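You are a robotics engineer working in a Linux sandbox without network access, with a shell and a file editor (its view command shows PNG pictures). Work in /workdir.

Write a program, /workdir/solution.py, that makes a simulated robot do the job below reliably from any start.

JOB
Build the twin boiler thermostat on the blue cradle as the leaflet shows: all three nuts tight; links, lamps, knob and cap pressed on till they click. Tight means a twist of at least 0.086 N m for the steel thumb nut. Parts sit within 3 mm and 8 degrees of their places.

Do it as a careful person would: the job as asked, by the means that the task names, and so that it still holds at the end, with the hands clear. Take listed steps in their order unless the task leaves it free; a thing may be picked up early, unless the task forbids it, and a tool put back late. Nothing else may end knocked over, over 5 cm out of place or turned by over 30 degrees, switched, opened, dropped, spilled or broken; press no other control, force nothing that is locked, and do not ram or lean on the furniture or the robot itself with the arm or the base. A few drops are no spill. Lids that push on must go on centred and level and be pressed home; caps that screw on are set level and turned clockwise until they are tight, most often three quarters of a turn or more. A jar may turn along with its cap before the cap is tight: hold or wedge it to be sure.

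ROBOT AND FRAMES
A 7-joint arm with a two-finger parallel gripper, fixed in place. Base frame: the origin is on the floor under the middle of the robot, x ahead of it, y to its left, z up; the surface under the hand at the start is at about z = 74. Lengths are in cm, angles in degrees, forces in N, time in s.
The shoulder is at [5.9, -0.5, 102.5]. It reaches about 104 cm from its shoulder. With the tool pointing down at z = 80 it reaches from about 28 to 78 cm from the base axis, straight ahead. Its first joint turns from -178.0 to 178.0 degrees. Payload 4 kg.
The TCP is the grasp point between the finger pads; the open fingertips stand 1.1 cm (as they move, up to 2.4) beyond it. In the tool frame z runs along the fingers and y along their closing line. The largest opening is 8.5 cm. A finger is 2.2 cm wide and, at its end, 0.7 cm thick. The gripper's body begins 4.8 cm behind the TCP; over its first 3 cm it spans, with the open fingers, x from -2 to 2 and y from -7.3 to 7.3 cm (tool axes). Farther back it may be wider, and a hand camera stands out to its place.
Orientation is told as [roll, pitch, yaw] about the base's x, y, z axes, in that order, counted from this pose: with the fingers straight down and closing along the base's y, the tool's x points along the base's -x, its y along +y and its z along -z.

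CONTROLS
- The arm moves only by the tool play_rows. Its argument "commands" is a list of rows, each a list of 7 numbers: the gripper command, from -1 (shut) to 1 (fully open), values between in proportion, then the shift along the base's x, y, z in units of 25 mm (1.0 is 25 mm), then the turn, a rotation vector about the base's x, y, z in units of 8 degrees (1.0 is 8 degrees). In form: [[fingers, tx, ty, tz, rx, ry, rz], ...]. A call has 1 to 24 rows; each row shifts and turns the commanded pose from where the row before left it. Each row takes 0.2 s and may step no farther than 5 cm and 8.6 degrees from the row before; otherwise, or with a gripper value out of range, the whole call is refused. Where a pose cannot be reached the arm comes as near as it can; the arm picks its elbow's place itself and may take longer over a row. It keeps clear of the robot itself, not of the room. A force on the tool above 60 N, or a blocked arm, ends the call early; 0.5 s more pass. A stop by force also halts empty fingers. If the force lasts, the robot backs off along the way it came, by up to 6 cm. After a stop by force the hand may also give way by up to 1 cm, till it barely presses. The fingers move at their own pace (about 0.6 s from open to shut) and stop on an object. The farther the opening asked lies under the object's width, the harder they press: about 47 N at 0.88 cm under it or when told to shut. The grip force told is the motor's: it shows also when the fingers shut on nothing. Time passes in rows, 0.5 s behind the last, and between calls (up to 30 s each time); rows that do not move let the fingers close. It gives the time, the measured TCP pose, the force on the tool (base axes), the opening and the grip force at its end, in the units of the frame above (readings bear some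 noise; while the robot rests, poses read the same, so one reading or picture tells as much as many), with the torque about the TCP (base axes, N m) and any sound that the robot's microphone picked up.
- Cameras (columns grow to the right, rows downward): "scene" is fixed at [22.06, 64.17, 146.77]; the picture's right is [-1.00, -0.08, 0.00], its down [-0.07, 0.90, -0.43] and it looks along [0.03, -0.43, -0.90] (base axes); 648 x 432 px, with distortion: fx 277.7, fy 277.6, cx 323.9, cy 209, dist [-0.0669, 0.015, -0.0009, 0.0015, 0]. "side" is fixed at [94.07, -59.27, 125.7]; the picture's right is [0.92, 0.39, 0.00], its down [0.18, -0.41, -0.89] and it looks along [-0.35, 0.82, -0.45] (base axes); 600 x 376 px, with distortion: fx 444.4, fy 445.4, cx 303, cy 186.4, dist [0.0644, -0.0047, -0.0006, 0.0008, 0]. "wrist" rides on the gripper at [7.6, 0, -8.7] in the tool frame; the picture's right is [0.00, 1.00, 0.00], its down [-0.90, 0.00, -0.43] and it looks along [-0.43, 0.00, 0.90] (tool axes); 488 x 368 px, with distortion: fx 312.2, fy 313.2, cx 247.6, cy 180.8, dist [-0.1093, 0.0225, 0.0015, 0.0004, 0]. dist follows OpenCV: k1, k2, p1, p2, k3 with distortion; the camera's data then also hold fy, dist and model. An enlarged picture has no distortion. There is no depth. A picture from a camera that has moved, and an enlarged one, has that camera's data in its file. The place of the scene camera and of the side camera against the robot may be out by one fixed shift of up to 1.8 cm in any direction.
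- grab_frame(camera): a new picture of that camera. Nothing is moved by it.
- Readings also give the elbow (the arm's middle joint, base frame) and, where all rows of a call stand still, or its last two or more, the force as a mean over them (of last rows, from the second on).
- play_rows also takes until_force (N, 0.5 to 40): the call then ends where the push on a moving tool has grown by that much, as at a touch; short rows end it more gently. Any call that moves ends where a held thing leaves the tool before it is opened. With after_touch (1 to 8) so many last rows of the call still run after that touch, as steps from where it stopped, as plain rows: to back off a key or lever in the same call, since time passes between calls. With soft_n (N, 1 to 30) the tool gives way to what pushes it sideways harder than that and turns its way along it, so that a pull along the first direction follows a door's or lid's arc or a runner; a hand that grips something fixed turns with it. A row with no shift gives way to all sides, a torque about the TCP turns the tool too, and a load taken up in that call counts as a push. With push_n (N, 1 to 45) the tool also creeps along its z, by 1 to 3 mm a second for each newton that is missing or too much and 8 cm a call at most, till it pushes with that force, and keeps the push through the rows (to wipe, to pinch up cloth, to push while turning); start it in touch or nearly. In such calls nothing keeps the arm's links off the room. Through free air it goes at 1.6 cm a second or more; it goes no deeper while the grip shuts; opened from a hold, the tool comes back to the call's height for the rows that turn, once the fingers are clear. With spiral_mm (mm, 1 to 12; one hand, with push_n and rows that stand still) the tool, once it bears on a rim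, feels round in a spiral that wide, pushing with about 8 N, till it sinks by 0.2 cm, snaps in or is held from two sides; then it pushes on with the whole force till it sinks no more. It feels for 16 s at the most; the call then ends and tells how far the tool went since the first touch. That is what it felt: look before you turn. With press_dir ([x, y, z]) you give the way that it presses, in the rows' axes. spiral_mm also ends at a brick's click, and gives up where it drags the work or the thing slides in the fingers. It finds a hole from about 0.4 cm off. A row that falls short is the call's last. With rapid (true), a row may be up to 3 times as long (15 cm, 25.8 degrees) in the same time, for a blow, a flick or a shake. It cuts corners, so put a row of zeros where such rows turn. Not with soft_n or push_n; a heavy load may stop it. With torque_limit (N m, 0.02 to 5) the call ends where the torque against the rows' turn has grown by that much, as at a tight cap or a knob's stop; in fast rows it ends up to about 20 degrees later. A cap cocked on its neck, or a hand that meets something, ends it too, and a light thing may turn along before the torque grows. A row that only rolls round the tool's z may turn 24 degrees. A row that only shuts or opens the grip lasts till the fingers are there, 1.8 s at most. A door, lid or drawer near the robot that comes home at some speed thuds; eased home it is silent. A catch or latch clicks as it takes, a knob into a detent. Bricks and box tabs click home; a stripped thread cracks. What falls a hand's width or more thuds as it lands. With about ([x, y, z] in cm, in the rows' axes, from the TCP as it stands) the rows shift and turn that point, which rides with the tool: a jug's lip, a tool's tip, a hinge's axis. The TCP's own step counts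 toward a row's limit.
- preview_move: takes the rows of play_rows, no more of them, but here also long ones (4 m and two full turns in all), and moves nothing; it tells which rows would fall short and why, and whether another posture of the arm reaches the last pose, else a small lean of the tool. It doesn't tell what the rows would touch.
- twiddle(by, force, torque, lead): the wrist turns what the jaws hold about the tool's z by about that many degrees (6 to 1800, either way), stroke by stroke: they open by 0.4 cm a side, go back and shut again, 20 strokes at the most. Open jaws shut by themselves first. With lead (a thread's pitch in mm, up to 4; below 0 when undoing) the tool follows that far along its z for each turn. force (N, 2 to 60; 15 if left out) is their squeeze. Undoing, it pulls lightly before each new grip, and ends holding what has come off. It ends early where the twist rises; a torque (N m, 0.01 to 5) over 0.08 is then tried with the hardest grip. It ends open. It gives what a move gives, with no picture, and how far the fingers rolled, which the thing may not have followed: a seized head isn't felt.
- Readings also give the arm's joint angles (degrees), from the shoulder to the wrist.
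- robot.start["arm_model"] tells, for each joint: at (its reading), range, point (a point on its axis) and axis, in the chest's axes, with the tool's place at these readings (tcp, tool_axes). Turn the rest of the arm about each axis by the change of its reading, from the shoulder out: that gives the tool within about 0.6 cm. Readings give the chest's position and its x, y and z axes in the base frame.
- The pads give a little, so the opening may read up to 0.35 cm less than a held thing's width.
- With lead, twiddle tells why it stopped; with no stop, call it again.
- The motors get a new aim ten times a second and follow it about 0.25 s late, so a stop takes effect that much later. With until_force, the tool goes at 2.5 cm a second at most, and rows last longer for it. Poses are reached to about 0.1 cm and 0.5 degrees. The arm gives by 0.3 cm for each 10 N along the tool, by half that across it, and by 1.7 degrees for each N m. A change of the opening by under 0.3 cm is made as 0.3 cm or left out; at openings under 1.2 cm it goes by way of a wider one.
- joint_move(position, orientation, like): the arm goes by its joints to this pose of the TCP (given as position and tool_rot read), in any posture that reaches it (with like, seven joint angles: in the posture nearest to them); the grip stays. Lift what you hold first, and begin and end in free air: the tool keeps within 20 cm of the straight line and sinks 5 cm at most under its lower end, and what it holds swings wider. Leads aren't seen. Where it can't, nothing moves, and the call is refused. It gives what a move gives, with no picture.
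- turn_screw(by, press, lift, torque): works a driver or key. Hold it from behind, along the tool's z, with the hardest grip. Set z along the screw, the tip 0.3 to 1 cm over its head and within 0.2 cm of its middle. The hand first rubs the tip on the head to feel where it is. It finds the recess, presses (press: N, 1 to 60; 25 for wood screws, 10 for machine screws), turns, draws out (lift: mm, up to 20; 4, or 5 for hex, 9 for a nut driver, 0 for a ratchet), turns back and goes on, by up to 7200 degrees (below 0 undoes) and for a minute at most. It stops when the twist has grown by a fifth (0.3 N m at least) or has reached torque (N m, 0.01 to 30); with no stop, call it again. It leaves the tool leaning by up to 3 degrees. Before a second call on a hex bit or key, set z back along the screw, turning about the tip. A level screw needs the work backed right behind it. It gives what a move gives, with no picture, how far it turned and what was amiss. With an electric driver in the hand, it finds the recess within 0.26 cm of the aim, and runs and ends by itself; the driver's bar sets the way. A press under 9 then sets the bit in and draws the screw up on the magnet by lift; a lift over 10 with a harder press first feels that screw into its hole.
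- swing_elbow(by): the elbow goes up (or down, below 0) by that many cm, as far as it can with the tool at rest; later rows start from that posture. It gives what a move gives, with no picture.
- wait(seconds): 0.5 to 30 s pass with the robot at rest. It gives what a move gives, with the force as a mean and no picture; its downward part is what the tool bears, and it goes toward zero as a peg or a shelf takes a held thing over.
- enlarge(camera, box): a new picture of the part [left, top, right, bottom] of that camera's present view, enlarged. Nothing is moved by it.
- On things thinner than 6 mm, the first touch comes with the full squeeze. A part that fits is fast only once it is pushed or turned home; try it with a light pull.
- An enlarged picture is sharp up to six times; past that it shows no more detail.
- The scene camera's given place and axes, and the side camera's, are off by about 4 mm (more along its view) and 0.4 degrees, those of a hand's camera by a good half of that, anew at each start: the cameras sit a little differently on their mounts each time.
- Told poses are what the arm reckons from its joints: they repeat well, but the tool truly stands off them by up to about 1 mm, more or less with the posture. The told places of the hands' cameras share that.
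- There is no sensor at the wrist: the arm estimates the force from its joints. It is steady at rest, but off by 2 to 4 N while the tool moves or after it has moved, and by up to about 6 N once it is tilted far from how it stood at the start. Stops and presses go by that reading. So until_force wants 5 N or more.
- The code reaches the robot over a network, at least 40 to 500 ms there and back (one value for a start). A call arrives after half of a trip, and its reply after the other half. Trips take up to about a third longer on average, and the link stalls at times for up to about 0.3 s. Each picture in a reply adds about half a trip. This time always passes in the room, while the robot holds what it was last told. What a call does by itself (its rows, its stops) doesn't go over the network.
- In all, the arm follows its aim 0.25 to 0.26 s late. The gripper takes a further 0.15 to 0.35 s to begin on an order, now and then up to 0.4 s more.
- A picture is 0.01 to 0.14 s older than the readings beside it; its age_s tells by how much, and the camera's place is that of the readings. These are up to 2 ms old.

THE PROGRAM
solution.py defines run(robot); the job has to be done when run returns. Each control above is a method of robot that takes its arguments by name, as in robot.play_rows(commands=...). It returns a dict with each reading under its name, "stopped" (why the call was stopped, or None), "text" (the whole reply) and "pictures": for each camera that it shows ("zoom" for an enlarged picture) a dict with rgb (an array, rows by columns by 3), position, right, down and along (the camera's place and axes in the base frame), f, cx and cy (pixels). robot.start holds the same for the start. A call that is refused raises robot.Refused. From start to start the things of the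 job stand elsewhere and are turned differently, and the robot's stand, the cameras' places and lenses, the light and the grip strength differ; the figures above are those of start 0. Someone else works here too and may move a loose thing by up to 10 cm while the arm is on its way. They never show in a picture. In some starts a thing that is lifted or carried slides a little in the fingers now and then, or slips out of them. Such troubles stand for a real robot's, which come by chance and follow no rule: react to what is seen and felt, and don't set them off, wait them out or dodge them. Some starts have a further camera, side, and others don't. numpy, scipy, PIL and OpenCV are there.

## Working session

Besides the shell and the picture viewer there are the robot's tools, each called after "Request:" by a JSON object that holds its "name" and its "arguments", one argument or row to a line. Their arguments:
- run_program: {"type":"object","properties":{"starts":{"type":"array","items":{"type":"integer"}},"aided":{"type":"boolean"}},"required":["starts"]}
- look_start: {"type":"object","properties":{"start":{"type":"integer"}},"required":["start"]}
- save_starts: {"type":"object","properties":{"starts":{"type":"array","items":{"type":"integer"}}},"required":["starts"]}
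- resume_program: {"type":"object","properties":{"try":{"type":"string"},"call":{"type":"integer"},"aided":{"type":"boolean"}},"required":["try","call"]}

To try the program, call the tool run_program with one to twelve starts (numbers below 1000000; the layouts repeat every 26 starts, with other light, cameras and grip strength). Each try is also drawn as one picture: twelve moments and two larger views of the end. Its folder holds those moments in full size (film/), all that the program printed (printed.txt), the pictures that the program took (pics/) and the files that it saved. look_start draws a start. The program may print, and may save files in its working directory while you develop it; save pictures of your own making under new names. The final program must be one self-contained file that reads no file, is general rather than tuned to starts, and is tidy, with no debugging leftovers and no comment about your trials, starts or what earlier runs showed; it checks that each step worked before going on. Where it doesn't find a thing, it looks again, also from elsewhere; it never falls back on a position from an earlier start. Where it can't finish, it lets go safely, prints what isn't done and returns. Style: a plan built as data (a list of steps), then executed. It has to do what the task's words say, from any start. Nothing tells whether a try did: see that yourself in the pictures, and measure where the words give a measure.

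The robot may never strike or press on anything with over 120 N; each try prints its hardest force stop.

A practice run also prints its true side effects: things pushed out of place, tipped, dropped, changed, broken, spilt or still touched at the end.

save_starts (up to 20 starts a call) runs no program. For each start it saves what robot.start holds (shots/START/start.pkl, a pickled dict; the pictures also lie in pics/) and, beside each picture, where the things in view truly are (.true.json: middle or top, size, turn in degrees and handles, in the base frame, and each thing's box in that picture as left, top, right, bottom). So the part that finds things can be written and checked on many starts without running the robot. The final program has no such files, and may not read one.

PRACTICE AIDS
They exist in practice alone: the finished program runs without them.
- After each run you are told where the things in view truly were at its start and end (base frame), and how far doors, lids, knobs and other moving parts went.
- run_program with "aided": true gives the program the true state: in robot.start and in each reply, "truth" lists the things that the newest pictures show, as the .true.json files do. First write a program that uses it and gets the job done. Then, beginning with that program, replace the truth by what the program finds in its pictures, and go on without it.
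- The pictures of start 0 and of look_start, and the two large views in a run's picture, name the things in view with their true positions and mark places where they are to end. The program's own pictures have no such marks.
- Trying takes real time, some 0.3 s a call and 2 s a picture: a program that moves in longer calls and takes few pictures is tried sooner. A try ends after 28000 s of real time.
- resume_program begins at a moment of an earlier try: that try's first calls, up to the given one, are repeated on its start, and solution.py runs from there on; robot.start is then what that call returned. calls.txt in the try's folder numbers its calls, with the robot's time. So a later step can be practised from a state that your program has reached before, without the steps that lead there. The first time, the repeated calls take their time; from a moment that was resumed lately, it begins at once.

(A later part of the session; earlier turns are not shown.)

```bash
cd /workdir && cat src/c2_finding.py src/d_arm.py
```

```text
# ---------------------------------------------------------------------------------------------
# Finding things in a set of pictures
# ---------------------------------------------------------------------------------------------
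FOUND = 0.33         # the least quality of a match that is taken for the thing
CLEAR = 0.6          # the quality that leaves no doubt
BENCH_SIDE = 45      # the bearing at which the bench stands, roughly
LYING = ("control", "limiter", "sleeve")


def find_bench(sights):
    """The bench, from the light strips along its front edge and its two ends."""
    step, half = 0.4, SHAPES["bench"].high[0] - 0.6
    xs, ys = np.arange(-100, 100, step), np.arange(15, 80, step)
    grid, span = np.dstack([*np.meshgrid(xs, ys), np.zeros((len(ys), len(xs)))]), round(2 * half / step)

    def ridges(light):
        return np.nan_to_num(light - np.maximum(np.roll(light, 3, 0), np.roll(light, -3, 0))).clip(0).mean(1)

    options = []
    for yaw in range(BENCH_SIDE - 105, BENCH_SIDE - 75):
        T = shift(z=TABLE) @ turn(Z, yaw)
        seen = sum(s.read(s.open.astype(np.float32), apply(T, grid)) for s in sights)
        light = sum(s.read(s.tones[..., 2] * s.open, apply(T, grid)) for s in sights) / np.where(seen > 0.9, seen, np.nan)
        front, ends = ridges(light), ridges(light.T)
        ends = ends[:-span] + ends[span:]
        options.append((front.max() + ends.max(), T @ shift(xs[ends.argmax()] + half, ys[front.argmax()] - 0.6)))
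    return Thing("bench", max(options, key=lambda option: option[0])[1])


def silhouette(sight, solids, T):
    mask = np.zeros(sight.size[::-1], np.uint8)
    for solid in solids:
        points = apply(T, solid.points)
        if sight.depth(points).min() > 0.5:
            cv2.fillConvexPoly(mask, cv2.convexHull(sight.project(points).round().astype(np.int32)), 1)
    return mask


def grown(mask, pixels):
    return cv2.dilate(mask, np.ones((2 * pixels + 1,) * 2, np.uint8)) > 0


def fringe(sight, thing):
    """By how many pixels a thing's outline may be off."""
    return int(np.clip(0.12 * sight.f / max(sight.depth(thing.middle), 5), 2, 8))


def strike_off(sight, things):
    """Marks the pixels that things account for, the lower solids first, but not what lies on them."""
    solids = [(thing, solid) for thing in things for solid in thing.shape.solids if solid.colour != "bench"]
    for thing, solid in sorted(solids, key=lambda pair: apply(pair[0].pose, pair[1].points)[:, 2].max()):
        mask = silhouette(sight, [solid], thing.pose)
        if mask.any():
            if thing.built_in and thing.decks and solid is thing.shape.solids[0]:
                sight.unexplained[sight.open & (mask > 0)] = 1
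            mask = grown(mask, fringe(sight, thing))
            sight.unexplained[mask & (sight.likeness(solid.colour) > 0.3) if thing.decks else mask] = 0


@functools.lru_cache(maxsize=None)
def plan_view(name, k):
    """A resting thing from above, about the middle of its main colour: pose, points, colours and a ring round it."""
    shape, T = SHAPES[name], rests(name)[k].pose
    points, normals, colours = shape.skin
    eye = np.array([3.0, -8.0, 45.0])
    points = apply(T, points)
    share = (colours[:, None] == colours).mean(1)
    seen = (unit(eye - points) * (normals @ T[:3, :3].T)).sum(1) * share / share.max() > np.arange(len(points)) % 20 / 20
    seen = np.flatnonzero(seen & ~shape.hides(T, points, eye) & (points[:, 2] < 12))[:50]
    points, colours = points[seen], colours[seen]
    main = shape.solids[0].colour if shape.solids[0].colour in colours else colours[0]
    anchor = points[colours == main].mean(0) * [1, 1, 0]
    corners = apply(T, shape.points)
    corners = corners[corners[:, 2] < 12]
    corners = corners[cv2.convexHull(corners[:, :2].astype(np.float32), returnPoints=False).ravel()]
    corners = np.vstack([corners, corners[:1]])
    way = np.r_[0, np.linalg.norm(np.diff(corners[:, :2], axis=0), axis=1).cumsum()]
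    ring = np.array([np.interp(np.linspace(0, way[-1], 30, endpoint=False), way, c) for c in corners.T]).T
    ring += unit(np.cross(np.roll(ring, -1, axis=0) - np.roll(ring, 1, axis=0), Z)) * (0.3 + 0.04 * shape.radius)
    return moved(T, -anchor), points - anchor, colours, main, ring[~shape.hides(T, ring, eye)] - anchor


def spots(sights, colour, z, size, step):
    """Places at height z where the pictures show patches of a colour that are about that size."""
    found = []
    for sight in sights:
        blur = 0.5 * size * sight.f / (sight.eye[2] - z)
        patches = cv2.blur(sight.likeness(colour) * sight.unexplained, (int(3 * blur) + 1,) * 2)
        skip = int(blur / 4) + 1
        found.append(sight.on_level(np.argwhere(patches[::skip, ::skip] > 0.25)[:, ::-1] * skip, z))
    found = np.concatenate(found)
    found = found[np.unique((found[:, :2] / step).round() @ [1, 1e4], return_index=True)[1]]
    return found[np.linalg.norm((found - SHOULDER)[:, :2], axis=1) < 105][:30000]


def hunches(name, sights, things, fallen, near):
    """Rough poses at which the pictures show a thing's colours: a few for each of the likeliest places."""
    shape, kind = SHAPES[name], KINDS[name]
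    decks = [(z, t) for t in (things if kind.pinches else things[:1]) for z in t.decks]
    poses, scores = [], []
    for k in range(1, len(rests(name))) if fallen else range(1 + (name in LYING)):
        rest, points, colours, main, ring = plan_view(name, k)
        key, step = points[colours == main], max(0.25, shape.radius / 10)
        layers = [{c: s.evidence(c) for c in {*colours}} for s in sights]
        strange = [s.unexplained * (1 - s.likeness("bench")) for s in sights]

        def score(seeds, yaw):
            inside, outside = (np.float32(seeds)[:, None] + np.float32(apply(turn(Z, yaw), p)) for p in (points, ring))
            total, views = np.zeros(len(seeds)), np.ones(len(seeds))
            for s, layer, odd in zip(sights, layers, strange):
                k = s.shows(seeds, -s.f * shape.radius / 40)
                if k.any():
                    total[k] += sum(s.read(layer[c], inside[k][:, colours == c]).sum(1) for c in layer) / len(points)
                    total[k] -= (0.7 * s.read(layer[main], outside[k]).clip(0) + 0.3 * s.read(odd, outside[k])).mean(1)
                    views[k] += s.read(s.unexplained, inside[k]).mean(1)
            return total / np.sqrt(views)

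        seeds = []
        for level, deck in decks:
            found = spots(sights, main, level + key[:, 2].mean(), key[:, :2].std(0).min(), step) * [1, 1, 0] + level * Z
            seeds.append(found[deck.shape.distance(apply(inv(deck.pose), found)) < 0.2])
        seeds = np.concatenate(seeds)
        for t in things if kind.pinches else ():
            seeds = seeds[t.shape.distance(apply(inv(t.pose), seeds + 0.15 * Z)) > 0]
        seeds = seeds if near is None else seeds[np.linalg.norm((seeds - near)[:, :2], axis=1) < shape.radius + 1]
        period = 360 if abs(rest[2, 2]) < 0.99 or not kind.pinches else 360 / kind.fold if kind.fold else 1
        yaws = [yaw for yaw in np.arange(0, period, 8 if shape.radius > 8 else 20)
                if len(seeds) and (kind.pinches or abs(wrap(yaw + 90 - BENCH_SIDE)) < 70)]
        if len(seeds) > 400:
            seeds = seeds[np.argsort(-np.maximum.reduce([score(seeds, yaw) for yaw in yaws[::2]]))[:400]]
        for yaw in yaws:
            worth = score(seeds, yaw)
            for i in np.argsort(-worth)[:40]:
                if worth[i] > -0.05:
                    poses.append(moved(turn(Z, yaw) @ rest, seeds[i]))
                    scores.append(worth[i])
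    poses = np.array([poses[i] for i in np.argsort(scores)[::-1]]).reshape(-1, 4, 4)
    places = apply(poses, shape.middle[None])[:, 0] / min(shape.radius, 6)
    looks = np.c_[poses[:, :3, 2], poses[:, 2, :2] ** 2, poses[:, :3, 0] * (kind.fold == 1)]
    chosen = []
    for i, most in zip(spaced(places, 0.9, 4), (7, 2, 2, 1)):
        here = np.linalg.norm(places - places[i], axis=1) < 0.45
        chosen += list(poses[here][spaced(looks[here], 0.7, most)])
    docked = [rack.pose @ shift(x, 0, z) @ turn(Z, yaw) for rack in things if rack.name == "rack"
              for x, z in RACK_HOLES.get(name, ()) for yaw in (range(0, 360 // kind.fold, 45) if kind.fold else [0])]
    return chosen + [T for T in docked if not fallen and any(
        s.read(s.evidence(shape.solids[0].colour), apply(T, shape.skin[0])[None]).clip(0).mean() > 0.02 for s in sights)]


def best_views(shape, T, sights, most=3):
    """The sharpest pictures of a thing, one from each place."""
    points = apply(T, shape.skin[0][:60])[None]
    worth = [s.read(s.open.astype(np.float32), points).mean() ** 2 * s.f / s.depth(points[0]).mean() for s in sights]
    ranked = [sights[i] for i in np.argsort(worth)[::-1] if worth[i] > 0.1 * max(worth)]
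    return [ranked[i] for i in spaced(np.array([s.eye for s in ranked]), 1, most)]


def standing_out(thing, sights):
    """Near 1 where a thing covers something new, and has the bench or known things all round it."""
    inside, around = [], []
    for sight in sights:
        mask = silhouette(sight, thing.shape.solids, thing.pose)
        core, near, far = (grown(mask, k * fringe(sight, thing)) for k in range(3))
        inside.append(sight.unexplained[core & sight.open])
        around.append(np.maximum(sight.likeness("bench"), 1 - sight.unexplained)[far & ~near & sight.open])
    inside, around = np.concatenate(inside), np.concatenate(around)
    return float(np.sqrt(inside.mean() * around.mean())) if len(inside) and len(around) else 0.0


def find(name, sights, things, fallen=False, near=None):
    """The best matches for a kind of thing among what the known things leave unexplained.

    A thing that may have fallen is sought on any of its sides, and failing that, at a slant.
    """
    shape, kind = SHAPES[name], KINDS[name]
    widest = [s for s in sights if not any(o.f < s.f and norm(o.eye - s.eye) < 1 for o in sights)]
    guesses = [T for way in {False, fallen} for T in hunches(name, widest, things, way, near)]
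    reach, matches = 0.3 + shape.radius / 10, []
    for lean in [6 if name in LYING[:2] else 1.0 if kind.pinches else 0.1] + [20] * (fallen and bool(kind.pinches)):
        if any(fit.quality > CLEAR for fit in matches):
            break
        for T in guesses:
            views, spin = best_views(shape, T, sights), 12 if kind.fold or T[2, 2] < 0.9 else 0.01
            leeway = Leeway([reach, reach, min(0.15 + lean / 12, 0.8), lean, lean, spin])
            fit = find_pose(shape, T, views, leeway, bodies(things))
            if fit.quality > 0.2:
                worth = standing_out(Thing(name, fit.pose), views) * (1 - lean // 20 / 10)
                matches.append(fit._replace(quality=fit.quality * worth))
    return sorted(matches, key=lambda fit: -fit.quality)
# ---------------------------------------------------------------------------------------------
# The arm
# ---------------------------------------------------------------------------------------------
UPPER_ARM, FOREARM, HAND = 42.08, 31.44, 30.95
SHOULDER = np.array([6.0, 0.0, 102.5])
DOWN = turn(Y, 180)
OPEN = 8.5
STILL = np.zeros(6)


class Trouble(Exception):
    """Something did not go as it should; the step may be tried again."""


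def camera_pose(picture):
    axes = np.array([picture["right"], picture["down"], picture["along"]]).T
    return pose(Rotation.from_matrix(axes).as_matrix(), picture["position"])


def tool_pose(reply):
    return pose(Rotation.from_euler("xyz", reply["tool_rot"], degrees=True).as_matrix(), reply["position"]) @ DOWN


def posture(T):
    """The arm's posture, with the elbow straight above, for one tool pose or for many.

    It gives the wrist's distance from the shoulder, the forearm's heading and pitch, and the
    three angles of the wrist.
    """
    x, y, z = np.moveaxis(T[..., :3, 3] - HAND * T[..., :3, 2] - SHOULDER, -1, 0)
    pan, span = np.arctan2(y, x), np.sqrt(x * x + y * y + z * z)
    bend = np.arccos(np.clip((span ** 2 + FOREARM ** 2 - UPPER_ARM ** 2) / (2 * span * FOREARM), -1, 1))
    pitch = np.arctan2(np.hypot(x, y), z) + bend
    outward = np.cos(pan)[..., None] * T[..., 0, :3] + np.sin(pan)[..., None] * T[..., 1, :3]
    side = np.cos(pan)[..., None] * T[..., 1, :3] - np.sin(pan)[..., None] * T[..., 0, :3]
    under = np.cos(pitch)[..., None] * outward - np.sin(pitch)[..., None] * T[..., 2, :3]
    along = np.sin(pitch)[..., None] * outward + np.cos(pitch)[..., None] * T[..., 2, :3]
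    angles = [pan, pitch, np.arctan2(side[..., 2], under[..., 2]), np.arccos(np.clip(along[..., 2], -1, 1)),
              np.arctan2(-along[..., 1], along[..., 0])]
    return span, np.degrees(np.stack(angles, -1))


def orientation(angles):
    pan, pitch, roll, bend, spin = angles
    return (turn(Z, pan) @ turn(Y, pitch) @ turn(Z, roll) @ turn(Y, bend) @ turn(Z, spin + 180))[:3, :3]


def strain(T):
    """Zero for easy postures, rising toward the arm's limits, and infinite beyond them."""
    span, angles = posture(T)
    roll, bend, spin = np.moveaxis(np.abs(angles[..., 2:]), -1, 0)
    nearness = np.stack([(span - 69) / 4.1, (36 - span) / 6, (roll - 60) / 60, (30 - bend) / 20,
                         (bend - 100) / 12, (spin - 135) / 30]).clip(0)
    return np.where(nearness.max(0) > 1, np.inf, (nearness ** 2).sum(0))


def supple(T, slack):
    """Whether the wrist's joints keep off their ends, but for that many degrees."""
    _, bend, spin = np.abs(posture(T)[1][2:])
    return bend < 112 + slack and spin < 165 + slack


class Arm:
    """Moves the tool along poses, and keeps the last readings."""

    def __init__(self, robot):
        self.robot, self.reply = robot, robot.start
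        self.aim, self.opening, self.clicked = self.tool, OPEN, False

    @property
    def tool(self):
        return tool_pose(self.reply)

    @property
    def width(self):
        return self.reply["width"]

    @property
    def wound_up(self):
        """Whether the arm is far from the posture for which the moves are planned."""
        _, lift, roll = self.reply["joint angles"][:3]
        return lift < -10 or abs(roll) > 70

    def call(self, control, **arguments):
        self.reply = getattr(self.robot, control)(**arguments)
        sounds = " ".join(line for line in self.reply["text"].splitlines() if line.startswith("heard"))
        self.clicked |= "snap" in sounds or "click" in sounds
        return self.reply

    def play(self, rows, openings=None, **options):
        """Plays rows of (shift, rotation vector), and tells why they were stopped, if they were."""
        fingers = np.clip(2 * np.array(openings or [self.opening] * len(rows)) / OPEN - 1, -1, 1)
        commands = np.c_[fingers, np.array(rows) / [2.5, 2.5, 2.5, 8, 8, 8]].tolist()
        for first in range(0, len(commands), 24):
            if self.call("play_rows", commands=commands[first:first + 24], **options)["stopped"]:
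                self.aim = self.tool
                break
        return self.reply["stopped"]

    def follow(self, poses, stride=3.5, **options):
        rows = []
        for T in poses:
            leg = np.r_[T[:3, 3] - self.aim[:3, 3], turn_between(self.aim, T)]
            count = int(max(norm(leg[:3]) / stride, norm(leg[3:]) / 8)) + 1
            rows += [leg / count] * count
            self.aim = T
        stopped = self.play(rows, **options)
        if not options:
            # The aim follows the readings, but for a share of what friction in the joints explains.
            lack, twist = self.aim[:3, 3] - self.tool[:3, 3], turn_between(self.tool, self.aim)
            self.aim = moved(spun(self.tool, twist * 0.3 / max(norm(twist), 0.45), self.tool[:3, 3]),
                             lack * 0.06 / max(norm(lack), 0.09))
        return stopped

    def grip(self, opening):
        opening = float(np.clip(opening, 0, OPEN))
        if opening != self.opening:
            self.opening = opening
            self.play([STILL] * 2)

    def unwind(self):
        """Brings the elbow back to the top, with the tool staying where it is."""
        pan, _, roll, bend, _ = posture(self.tool)[1]
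        yaw = self.reply["tool_rot"][2]
        try:
            self.call("joint_move", position=self.reply["position"], orientation=self.reply["tool_rot"],
                      like=[pan, 30, 0, 90, roll, bend, wrap(yaw + 180 - pan)])
        except self.robot.Refused:
            pass
        self.aim = self.tool

    def ease_off(self):
        """Rises till the hand bears on nothing, but does not pull at what has clicked home."""
        risen = False
        for _ in range(10):
            height, push = self.tool[2, 3], self.reply["wrist_force"][2]
            if push < 5 and (risen or self.clicked):
                break
            self.play([np.r_[0, 0, max(0.028 * push, 0.08), 0, 0, 0]])
            risen = self.tool[2, 3] > height + 0.03
        self.aim = self.tool

    def feel_in(self, width):
        """Feels round for the hole under a held thing and pushes it in; tells if the hole was felt."""
        self.play([STILL] * 3, push_n=12, spiral_mm=10 * width, press_dir=[0, 0, -1])
        guided = "two sides" in self.reply["text"]
        self.ease_off()
        return guided

    def drag(self, motions):
        """Comes down on what is just below, and takes it through level motions under a light push."""
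        push = dict(push_n=8, press_dir=[0, 0, -1])
        if self.follow([moved(self.aim, -2 * Z)], 0.2, until_force=7):
            self.play([STILL] * 2, **push)
            self.follow([M @ self.aim for M in motions], 0.7, **push)
        self.aim = self.tool

    def push_home(self, depth, force):
        """Comes down by about that depth and pushes straight and ever harder, up to that force, till it clicks."""
        floor = self.tool[2, 3] - depth - 0.5
        self.follow([moved(self.aim, (floor - self.aim[2, 3]) * Z)], 0.2, until_force=10)
        for _ in range(14):
            *side, push = self.reply["wrist_force"]
            relief = 0.015 * unit(side) * max(norm(side) - 4, 0)
            if (self.clicked or push > force or self.tool[2, 3] < floor
                    or self.play([np.r_[relief, -min(0.03 * (force + 5 - push), 0.45), 0, 0, 0]])):
                break
        self.ease_off()

    def spin(self, width, sweep, strokes):
        """Turns a nut clockwise with so light a grip that the pads slip once it is tight."""
        roll = np.r_[0, 0, 0, 0, 0, sweep / 5]
        self.opening = width + 0.7
        self.play(([STILL] + [-roll] * 5 + [STILL] + [roll] * 5) * strokes,
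                  ([width - 0.3] * 6 + [self.opening] * 6) * strokes)

    def tighten(self, sweep, torque, pitch):
        """Turns a nut on by a short stroke, and tells if the twist has reached that torque."""
        self.call("twiddle", by=sweep, force=15, torque=torque, lead=10 * pitch)
        self.aim = self.tool
        return "rose to the torque" in self.reply["text"]


class Eye:
    """The camera on the hand."""

    def __init__(self, arm):
        self.arm, self.lens = arm, arm.robot.start["pictures"]["wrist"]
        self.mount = inv(arm.tool) @ camera_pose(self.lens)
        self.error, self.cast = np.eye(4), np.zeros(2)

    def shoot(self, box=(0, 0, 1, 1)):
        """A picture of a part of the view, given in shares of its width and height."""
        box = np.round(np.tile(self.lens["rgb"].shape[1::-1], 2) * box).astype(int)
        picture = self.arm.robot.enlarge(camera="wrist", box=box.tolist())["pictures"]["zoom"]
        return picture, self.arm.tool, self.arm.width

    def develop(self, shot, hold=None):
        picture, tool, width = shot
        cover = [(hand_shape(round(width, 1), with_wrist=False), tool)]
        cover += [(hold.thing.shape, tool @ inv(hold.grip))] if hold else []
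        return Sight(picture, camera_pose(picture) @ self.error, cover, self.cast)

    def calibrate(self, shots):
        self.error = camera_error([(picture, tool) for picture, tool, _ in shots[:4]])
        self.cast = colour_cast(np.concatenate([picture["rgb"] for picture, _, _ in shots]))

    def look_at(self, shape, T, hold=None, margin=1.0):
        """An enlarged picture of a shape."""
        seen = apply(inv(self.arm.tool @ self.mount @ self.error) @ T, shape.points)
        flat = seen[:, :2] / seen[:, 2:].clip(2)
        flat = flat / (1 + 0.1 * (flat ** 2).sum(1, keepdims=True).clip(0, 1))
        size = np.array(self.lens["rgb"].shape[1::-1])
        shares = ((self.lens["f"] * flat + [self.lens["cx"], self.lens["cy"]]) / size).clip(0, 1)
        half = np.clip((np.ptp(shares, axis=0) / 2 + margin * self.lens["f"] / seen[:, 2].mean() / size).max(), 0.12, 0.5)
        centre = ((shares.min(0) + shares.max(0)) / 2).clip(half, 1 - half)
        return self.develop(self.shoot(np.r_[centre - half, centre + half]), hold)

    def viewpoint(self, bearing, radius, height, lean):
        """The tool pose that has the camera there, leaning outward from straight down."""
        R = turn(Z, bearing + 180) @ turn(Y, angle(self.mount[:3, 2], Z) + lean) @ DOWN
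        camera = apply(turn(Z, bearing), [radius, 0, 0]) + [*SHOULDER[:2], height]
        return moved(R, camera - apply(R, self.mount[:3, 3]))
```

```bash
cd /workdir && cat src/e_planning.py src/f_plan.py
```

```text
# ---------------------------------------------------------------------------------------------
# Choosing grips, places to regrip, and routes
# ---------------------------------------------------------------------------------------------
SPARE = 1.0          # how much wider than a thing the fingers open round it
REGRIP = 6.0         # the cost of putting a thing down to take it anew
Grips = namedtuple("Grips", "poses widths costs")


@functools.lru_cache(maxsize=None)
def swept_hand(width):
    """The room that the hand takes as it shuts on that width."""
    reach = shift(z=fingertip(width) - fingertip(width + SPARE))
    return Shape([s.placed(reach) for s in fingers(width + SPARE) + pads(width + SPARE)] + pads(width) + WRIST)


@functools.lru_cache(maxsize=None)
def feelers(shape):
    """A few points of the hand that stand for all of it in a quick test, the foremost first."""
    points = np.vstack([shape.points, shape.wire[shape.wire[:, 2] > -9]])
    points = points[np.argsort(-points[:, 2] - 0.7 * np.abs(points[:, 0]), kind="stable")]
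    return points[spaced(points * np.where(points[:, 2:] > -2, 1, 0.4), 0.6, 170)].astype(np.float32)


def blocked(hand, poses, obstacles, room):
    """For many tool poses, a quick test of whether the hand runs into something."""
    hit = np.zeros(len(poses), bool)
    for shape, T in obstacles:
        reach = shape.radius + 7 + 2 * (apply(T, shape.points)[:, 2].max() - TABLE)
        near = ~hit & (np.linalg.norm(poses[:, :3, 3] - apply(T, shape.middle), axis=1) < reach)
        if not near.any():
            continue
        points = apply((inv(T) @ poses[near]).astype(np.float32), feelers(hand))
        close = ((points > shape.low - room) & (points < shape.high + room)).all(-1)
        if close.any():
            close[close] = shape.distance(points[close]) < room
            hit[near] = close.any(1)
    return hit


def bites(face, tool, centre):
    """Places of the pad's tip (across, along) on a face, each with the cost of its hold."""
    axes = [np.linspace(a, b, int((b - a) / 0.12) + 1) for a, b in face]
    x, _, z = ((np.array(list(itertools.product(*axes))) - face.mean(1)) @ tool).T
    weight = ((centre - face.mean(1)) @ tool)[[0, 2]]
    for across in (0, -0.6, 0.6, -2, 2, -4, 4, -8, 8):
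        band = np.abs(x - across) < 1.1
        for along in z[band].min() + np.array([0.4, 0.6, 0.8, 1.0, 1.3, 1.7, 2.2, 2.8, 3.4]) if band.any() else ():
            out_x, out_z = np.abs(x - across) - 0.61, z - along + 0.49
            depth = 0.49 - np.hypot(out_x.clip(0), out_z.clip(0)) - np.maximum(out_x, out_z).clip(None, 0)
            if depth.max() > 0.3 and along < z[band].max() + 0.9:
                touch = np.c_[x, z][depth > 0]
                spread = 0.15 + norm(touch.std(0))
                yield across, along, (0.4 / depth.max() + 0.3 / spread + 0.25 * norm(touch.mean(0) - weight) / spread
                                      + abs(touch[:, 0].mean() - across))


@functools.lru_cache(maxsize=None)
def grips(name):
    """All ways to hold a thing, as tool poses in its frame; its twins give the rest."""
    found = []
    for axis, width, face in KINDS[name].pinches:
        closing, poses, costs = Y if axis is None else axis, [], []
        for tilt in range(-180, 180, 15):
            along = apply(turn(closing, tilt), -Z)
            tool = np.c_[np.cross(closing, along), closing, along]
            for across, depth, cost in bites(face, tool, mass_centre(name)):
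                poses.append(pose(tool, face.mean(1) + tool @ [across, 0, depth - fingertip(width)]))
                costs.append(cost)
        for spin in range(0, 360 // len(twins(name)), 15 if axis is None else 180):
            middle = shift(*face.mean(1))
            turned = middle @ turn(Z, spin) @ inv(middle) @ np.array(poses)
            free = ~blocked(hand_shape(width + 0.3), shift(z=TABLE) @ turned, [(SHAPES[name], shift(z=TABLE))], 0.03)
            found.append((turned[free], np.full(free.sum(), width), np.array(costs)[free]))
    return Grips(*map(np.concatenate, zip(*found)))


def efforts(name, held, at, obstacles, lean=None):
    """The cost, by twin and grip, of holding a thing at a pose; a seat allows the tool a given lean."""
    tools = (at @ twins(name))[:, None] @ held.poses
    tilt = np.degrees(np.arccos(np.clip(-tools[..., 2, 2], -1, 1)))
    cost = np.where(tilt < (lean or 76), (tilt / (lean / 2 if lean else 50)) ** 2, np.inf)
    for width in set(held.widths):
        hand, live = swept_hand(width), np.isfinite(cost) & (held.widths == width)
        poses = tools[live]
        extra = 2 * strain(poses)
        extra[(poses[:, 2, :3] @ hand.points.T).min(1, initial=9) + poses[:, 2, 3] < TABLE + 0.1] = np.inf
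        free = np.isfinite(extra)
        extra[free] += np.where(blocked(hand, poses[free], obstacles, 0.08), np.inf, 0)
        cost[live] += extra
    return cost


def room(shape, T, obstacles, far=1.0):
    """The least room round a shape at a pose."""
    far = min(far, lowest(shape, T) - TABLE)
    for obstacle in obstacles:
        far = gap((shape, T), obstacle, far) if far > 0 else far
    return far


def crowding(tool, width, obstacles, stroke):
    """The exact cost of what stands near the hand, as it comes along its axis and leaves upward."""
    least = 0.4
    for T in (tool, tool @ shift(z=-1.5), tool @ shift(z=-4), moved(tool, 1.5 * Z), moved(tool, stroke * Z)):
        least = room(swept_hand(width), T, obstacles, least)
        if least < 0.08 or not np.isfinite(strain(T)):
            return np.inf
    return 3 * (0.4 - least)


def holders(thing, things):
    """The things in whose holes a thing stands, or on whose pins."""
    return [t for t in things if t is not thing and (t.built_in or t.name == "rack") and abs(thing.pose[2, 2]) > 0.9
            and gap((thing.shape, thing.pose), (t.shape, t.pose)) < -0.15]


def depth_in(thing, things):
    """How far a thing must rise to be free of its holders."""
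    return max([0] + [t.pose[2, 3] + t.shape.high[2] - lowest(thing.shape, thing.pose) for t in holders(thing, things)])


def way_out(thing, things, tool=None, width=None):
    """The shifts that lift a thing to where nothing is over it, or None if it is shut in."""
    if holders(thing, things):
        return [(depth_in(thing, things) + 1.5) * thing.pose[:3, 2] * np.sign(thing.pose[2, 2])]
    movers = [(thing.shape, thing.pose)] + ([] if tool is None else [(hand_shape(width), tool)])
    pairs = [(shape, T, other, min(gap((shape, T), other), 0.15) - 0.1) for shape, T in movers
             for other in bodies(things, [thing]) if gap((shape, moved(T, 3 * Z)), other, 6) < 6]
    for far, bearing in [(0, 0)] + list(itertools.product((1, 2, 3.5), range(0, 360, 45))):
        aside = apply(turn(Z, bearing), [far, 0, 0.5])
        if all(gap((shape, moved(T, by)), other) > least for shape, T, other, least in pairs
               for by in [aside / 2] + [aside + rise * Z for rise in (0, 0.5, 1, 2, 3, 4, 5, 6)]):
            return [0.5 * Z, aside, aside + Z]
    return None


class Place(namedtuple("Place", "spot stroke lean holder sweep drop toll", defaults=[None, None, 0, 0.0, 0.0])):
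    """Where to put a thing: on the bench or on a holder.

    The stroke is how far above its spot the thing starts to meet what is there, and it may fall
    by the drop. The tool may lean by so much, and must be free to turn the thing by the sweep.
    """

    @property
    def pose(self):
        return self.holder.pose @ self.spot if self.holder else self.spot


def stations(thing, things):
    """Free places on the bench and in the rack where a thing can be let go."""
    name, shape, others = thing.name, thing.shape, bodies(things, [thing])

    def toll(T):
        return sum(2.0 * same_side_up(name, T, before) + 4.0 * (distance(T, before) < 3 and angle(T[:3, 2], before[:3, 2]) < 20)
                   for before in thing.put_down)

    grid = np.array([(x, y, TABLE + 0.15) for x in range(-20, 90, 2) for y in range(-30, 90, 2)], float)
    free = np.min([s.distance(apply(inv(T), grid)) for s, T in others] + [inland(grid, things) - 3], axis=0)
    worth = (np.minimum(free, shape.radius + 6) - 0.12 * np.abs(np.linalg.norm((grid - SHOULDER)[:, :2], axis=1) - 56)
             - 0.03 * np.linalg.norm(grid - thing.middle, axis=1))
    grid = grid[np.argsort(-worth)]
    places = []
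    for (x, y, _), rest in itertools.product(grid[spaced(grid, 5, 6 if shape.radius > 8 else 2)], rests(name)):
        period = 360 // len(twins(name)) if abs(rest.pose[2, 2]) > 0.99 else 360
        for yaw in range(0, period, 15 if shape.radius > 8 else 30):
            T = turn(Z, yaw) @ rest.pose
            T = moved(T, [x, y, TABLE] - apply(T, shape.middle) * [1, 1, 0])
            if (min(gap((shape, T), other, 1.5) for other in others) > 1.2
                    and inland(apply(T, shape.points[::4]), things).min() > 4):
                places.append(Place(T, 0.0, drop=min(0.02 * rest.steadiness, 0.5), toll=1 + 15 / rest.steadiness + toll(T)))
    for rack in (t for t in things if t.name == "rack"):
        for x, z in RACK_HOLES.get(name, ()):
            for yaw in range(0, 360 // len(twins(name)), 90):
                spot = shift(x, 0, z) @ turn(Z, yaw)
                if room(shape, rack.pose @ shift(z=0.5) @ spot, bodies(things, [thing, rack])) > 0.3:
                    places.append(Place(spot, rack.shape.high[2] - lowest(shape, spot), holder=rack, drop=0.3, toll=toll(rack.pose @ spot)))
    return places


class Prospects:
    """Where a thing can go next on its way to a seat, and what each grip is worth for that."""

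    def __init__(self, thing, things, seat, detours):
        self.thing, self.obstacles, self.grips = thing, bodies(things, [thing]), grips(thing.name)
        self.places = [seat] * bool(seat) + detours
        self.costs = np.array([self.efforts(place, place.drop, place is seat or place.holder) for place in self.places])
        self.costs = self.costs.reshape(-1, len(self.grips.costs))
        self.onward = tolls = np.array([place.toll for place in self.places])
        if seat and detours:
            taking = np.array([self.efforts(place, 0.0, True) for place in detours]) + self.grips.costs
            self.onward = np.r_[0, np.full(len(detours), np.inf)]
            for _ in range(4):
                self.onward[1:] = REGRIP + tolls[1:] + (taking + self.worth()).min(1)

    def efforts(self, place, drop, crowded):
        obstacles = self.obstacles if crowded else []
        return efforts(self.thing.name, self.grips, shift(z=drop) @ place.pose, obstacles, place.lean).min(0)

    def worth(self):
        return (self.costs + self.onward[:, None]).min(0, initial=np.inf)

    def best_place(self, grip, width, hints=None, drop=0.0):
        """The cheapest place for the thing held like this, as (cost, place, the thing's pose there).

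        The thing may be let go higher than its place allows by the drop.
        """
        name, held = self.thing.name, Grips(grip[None], np.array([width]), None)
        hints = self.onward if hints is None else hints + self.onward
        best, tries = (np.inf, None, None), 0
        for k in np.argsort(hints):
            place = self.places[k]
            if hints[k] >= best[0] or tries > 12:
                break
            above = shift(z=place.drop + drop)
            costs = efforts(name, held, above @ place.pose, [], place.lean and place.lean + 10)[:, 0] + self.onward[k]
            for twin in np.argsort(costs):
                if costs[twin] < best[0]:
                    T, tries = place.pose @ twins(name)[twin], tries + 0.25
                    tools = [above @ T @ turn(Z, -a) @ grip for a in range(0, place.sweep + 1, 50)]
                    cost = costs[twin] + max(crowding(tool, width, self.obstacles, place.stroke + 1.5) + strain(tool)
                                             for tool in tools)
                    best = min(best, (cost, place, T), key=lambda option: option[0])
        return best

    def best_grip(self, stroke, shunned=()):
        """The cheapest way to take the thing, as (cost, grip, width)."""
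        thing, held = self.thing, self.grips
        now = efforts(thing.name, held, thing.pose, self.obstacles) + held.costs
        hopes = now + self.worth()
        best, verdicts, checks = (np.inf, None, None), {}, 0
        for twin, g in zip(*np.unravel_index(np.argsort(hopes, axis=None)[:6000], hopes.shape)):
            if hopes[twin, g] >= best[0] - 0.2 or checks > (150 if np.isfinite(best[0]) else 1500):
                break
            grip, width = twins(thing.name)[twin] @ held.poses[g], held.widths[g]
            if verdicts.get(g) == np.inf or any(norm(turn_between(thing.pose @ grip, T)) < 12 for T in shunned):
                continue
            cost, checks = now[twin, g] + crowding(thing.pose @ grip, width, self.obstacles, stroke), checks + 1
            if cost < best[0] and g not in verdicts:
                fits = gap((hand_shape(width + 0.3), grip), (thing.shape, np.eye(4))) > 0.03
                verdicts[g] = self.best_place(grip, width, self.costs[:, g])[0] if fits else np.inf
            if cost < best[0]:
                best = min(best, (cost + verdicts[g], grip, width), key=lambda option: option[0])
        return best


def fingertip_holds(thing, opening, obstacles):
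    """Poses in which both fingertips bear on a thing's top, over its foot; the easiest come first."""
    hand, shape, T = hand_shape(opening), thing.shape, thing.pose
    corners, centre = apply(T, shape.points), apply(T, mass_centre(thing.name))
    foot = cv2.convexHull(corners[corners[:, 2] < corners[:, 2].min() + 0.45, :2].astype(np.float32))
    points = apply(T, shape.skin[0][shape.skin[1] @ T[2, :3] > 0.9])
    inside = np.array([cv2.pointPolygonTest(foot, (x, y), True) for x, y, _ in points])
    costs = 0.1 * np.linalg.norm(points - centre, axis=1) - 3 * inside.clip(None, 1 + opening / 4)
    order = [k for k in np.argsort(costs) if inside[k] > opening / 4 - 0.3]
    order = [order[i] for i in spaced(points[order], 0.2 + shape.radius / 8, 8)]
    tools, pains = [], []
    for tilt, bearing, spin in itertools.product(range(0, 61, 10), range(0, 360, 15), range(0, 360, 180 if opening else 45)):
        R = turn(Z, bearing) @ turn(Y, tilt) @ DOWN @ turn(Z, spin)
        tips = apply(R, hand.points)
        tips = tips[tips[:, 2] < tips[:, 2].min() + 0.05]
        for k in order:
            if not opening or shape.distance(apply(inv(T), tips - tips.mean(0) + points[k] - 0.3 * Z)).max() < -0.2:
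                tools.append(moved(R, points[k] - tips.mean(0)))
                pains.append(costs[k] + (tilt / 40) ** 2 + 0.3 * bool(spin % 180))
    tools = np.array(tools).reshape(-1, 4, 4)
    pains = pains + 2 * strain(tools) + strain(shift(z=2) @ tools)
    tools = tools[np.argsort(pains)[:np.isfinite(pains).sum()]]
    return tools[~blocked(hand, tools, obstacles, 0.15) & ~blocked(hand, shift(z=0.3) @ tools, [(shape, T)], 0.05)]


def hardship(name, T, obstacles, tries=0):
    """The cost of taking a thing at a pose, by the quick test or by so many exact ones.

    Where it cannot be taken, the cost falls toward the middle of the arm's reach.
    """
    held = grips(name)
    costs = efforts(name, held, T, obstacles) + held.costs
    best = zip(*np.unravel_index(np.argsort(costs, axis=None)[:tries], costs.shape))
    exact = [costs[twin, g] + crowding(T @ twins(name)[twin] @ held.poses[g], held.widths[g], obstacles, 1.5)
             for twin, g in best if np.isfinite(costs[twin, g])]
    return min(*(exact or [costs.min()]), 30 + abs(norm(T[:3, 3] - SHOULDER) - 65) / 2)


def slides(thing, things, curls):
    """The free ways for a thing to slide, straight or turning by so many degrees a cm; each is its motions, a cm apart."""
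    shape, T = thing.shape, moved(thing.pose, 0.1 * Z)
    floors = [(other, min(gap((shape, T), other), 0.5) - 0.15) for other in bodies(things, [thing])]
    for curl, bearing in itertools.product(curls, range(0, 360, 20)):
        way = [np.eye(4)]
        for far in range(1, 25):
            motion = moved(spun(np.eye(4), curl * far * Z, thing.middle), apply(turn(Z, bearing), far * X))
            if (inland(apply(motion, thing.middle), things) < min(5, inland(thing.middle, things))
                    or any(gap((shape, motion @ T), other) < least for other, least in floors)):
                break
            way = way + [motion]
            if far in (3, 5, 8, 11, 15, 19, 24):
                yield way, curl


def best_drag(thing, things):
    """How to slide a thing to where it is easier to take: the opening, the tool's pose and the motions."""
    name, obstacles = thing.name, bodies(things, [thing])
    opening = 4.0 if thing.shape.radius > 8 and len(fingertip_holds(thing, 4.0, obstacles)) else 0.0
    hand, holds = hand_shape(opening), fingertip_holds(thing, opening, obstacles)

    def cost(way, curl, tries=0):
        ends = [way[-1], way[int(0.8 * (len(way) - 1))]]
        been = sum(distance(T, ends[0] @ thing.pose) + norm(turn_between(T, ends[0] @ thing.pose)) / 3 < 2.5
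                   for T in thing.dragged_from)
        return (max(hardship(name, M @ thing.pose, obstacles, tries) for M in ends)
                + len(way) * (0.15 + 0.05 * abs(curl)) + 3 * been)

    options = [(cost(*slide), slide) for slide in slides(thing, things, (0, -1.5, 1.5, -3, 3) if opening else (0,))]
    best = (hardship(name, thing.pose, obstacles, 10) + 3, None)
    for hope, (way, curl) in sorted(options, key=lambda option: option[0])[:60]:
        if hope >= best[0]:
            break
        motions, tools = way[::-2] + [shift(z=3) @ M for M in (way[0], way[-1])], holds
        for M in motions:
            tools = tools[np.isfinite(strain(M @ tools))]
            tools = tools[~blocked(hand, M @ tools, obstacles, 0.15)]
        for tool in tools[:12]:
            if (gap((hand, moved(tool, 0.3 * Z)), (thing.shape, thing.pose)) > 0.1
                    and all(room(hand, M @ tool, obstacles) > 0.15 for M in motions)):
                best = min(best, (cost(way, curl, 10), (opening, tool, way)), key=lambda option: option[0])
                break
    return best[1]


def wrist_path(poses):
    """Tool poses, a row apart, that take the wrist and its joints evenly through the given poses."""
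    def coordinates(T):
        x, y, z = T[:3, 3] - HAND * T[:3, 2] - SHOULDER
        return np.r_[np.hypot(x, y), z, posture(T)[1]]

    path = []
    for A, B in zip(poses, poses[1:]):
        a, b = coordinates(A), coordinates(B)
        count = int(max(distance(A, B) / 3, np.abs(a - b).max() / 7)) + 1
        for radius, z, *angles in np.linspace(a, b, count + 1)[1:-1]:
            R = orientation(angles)
            path.append(pose(R, SHOULDER + apply(turn(Z, angles[0]), [radius, 0, z]) + HAND * R[:, 2]))
        path.append(B)
    return path


def raised(T, height):
    """The tool pose with its TCP at least that high, drawn in and set upright as far as the arm asks."""
    T = moved(T, max(height - T[2, 3], 0) * Z)
    for _ in range(20):
        wrist = T[:3, 3] - HAND * T[:3, 2] - SHOULDER
        beyond = norm(wrist[:2]) - np.sqrt(max(72.5 ** 2 - wrist[2] ** 2, 30 ** 2))
        near = moved(T, -max(beyond, 0) * unit(wrist * [1, 1, 0]))
        if supple(near, 0):
            break
        T = spun(T, 0.12 * swing(T[:3, 2], -Z), T[:3, 3])
    return near


def route(start, goal, movers, obstacles):
    """A clear way for the tool, as low as may be. Movers are (shape, pose on the tool) pairs."""
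    def margin(T):
        return min(room(shape, T @ on_tool, obstacles, 2.0) for shape, on_tool in movers)

    def drawn_in(T, by):
        return moved(T, -by * unit((T[:3, 3] - SHOULDER) * [1, 1, 0]))

    def need(T, most):
        return min([2.0] + [min(m, most) - 0.1 + 0.15 * norm(T[:2, 3] - end[:2, 3]) for end, m in ends])

    ends = [(T, margin(T)) for T in (start, goal)]
    heights = TABLE + np.array([0, 12, 15, 18, 21, 24, 28, 33, 40, 48])
    for most, inward, height in itertools.product((2.0, 0.5, 0.15), (0, 6, 14), heights):
        high = [raised(T, height) for T in (start, goal)]
        path = wrist_path([start, high[0], *(drawn_in(T, inward) for T in high if inward), high[1], goal])
        if (most < 0.2 or all(supple(T, 4) for T in path)) and all(margin(T) >= need(T, most) for T in path):
            return path
    raise Trouble("there is no clear way for the hand")


# ---------------------------------------------------------------------------------------------
# The leaflet's steps. A seat is a part's pose on its holder; the stroke is how far above the
# seat the two begin to meet.
# ---------------------------------------------------------------------------------------------
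Step = namedtuple("Step", "label part holder seat stroke finish")
PLAN = [
    Step("back plate", "plate", "cradle", shift(0, 0, 6.2), 0.7, "set"),
    Step("left sleeve", "sleeve", "back plate", shift(-2.9, 0, -4.228), 5.2, "set"),
    Step("right sleeve", "sleeve", "back plate", shift(2.9, 0, -4.228), 5.2, "set"),
    Step("left gland", "gland", "back plate", shift(-9.235, 0, 0.972) @ turn(Z, 180), 1.45, "set"),
    Step("right gland", "gland", "back plate", shift(9.235, 0, 0.972), 1.45, "set"),
    Step("left terminal block", "terminal", "back plate", shift(-7.54, 0, 0.972), 0.55, "set"),
    Step("right terminal block", "terminal", "back plate", shift(7.54, 0, 0.972), 0.55, "set"),
    Step("left link", "link", "left terminal block", shift(0, 0, 1.8), 0.8, "press"),
    Step("right link", "link", "right terminal block", shift(0, 0, 1.8), 0.8, "press"),
    Step("control thermostat", "control", "back plate", shift(-2.9, 0, 1.852), 4.95, "set"),
    Step("safety limiter", "limiter", "back plate", shift(2.9, 0, 1.852), 4.95, "set"),
    Step("clamp bar", "bar", "back plate", shift(0, 0, 4.452), 3.45, "set"),
    Step("middle nut", "nut", "back plate", shift(0, 0, 5.242), 0.87, "screw"),
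    Step("hood", "hood", "back plate", shift(0, 0, 0.972), 6.95, "set"),
    Step("left nut", "nut", "hood", shift(-5.71, 0, 5.6), 0.83, "screw"),
    Step("right nut", "nut", "hood", shift(5.71, 0, 5.6), 0.83, "screw"),
    Step("green lamp", "green lamp", "hood", shift(-8.2, 0, 5.6), 1.07, "press"),
    Step("red lamp", "red lamp", "hood", shift(8.2, 0, 5.6), 1.07, "press"),
    Step("knob", "knob", "hood", shift(-2.9, 0, 5.7), 1.25, "press"),
    Step("reset cap", "cap", "hood", shift(2.9, 0, 5.7), 1.15, "press"),
]
LEAN = {"set": 50, "press": 20, "screw": 5}
```

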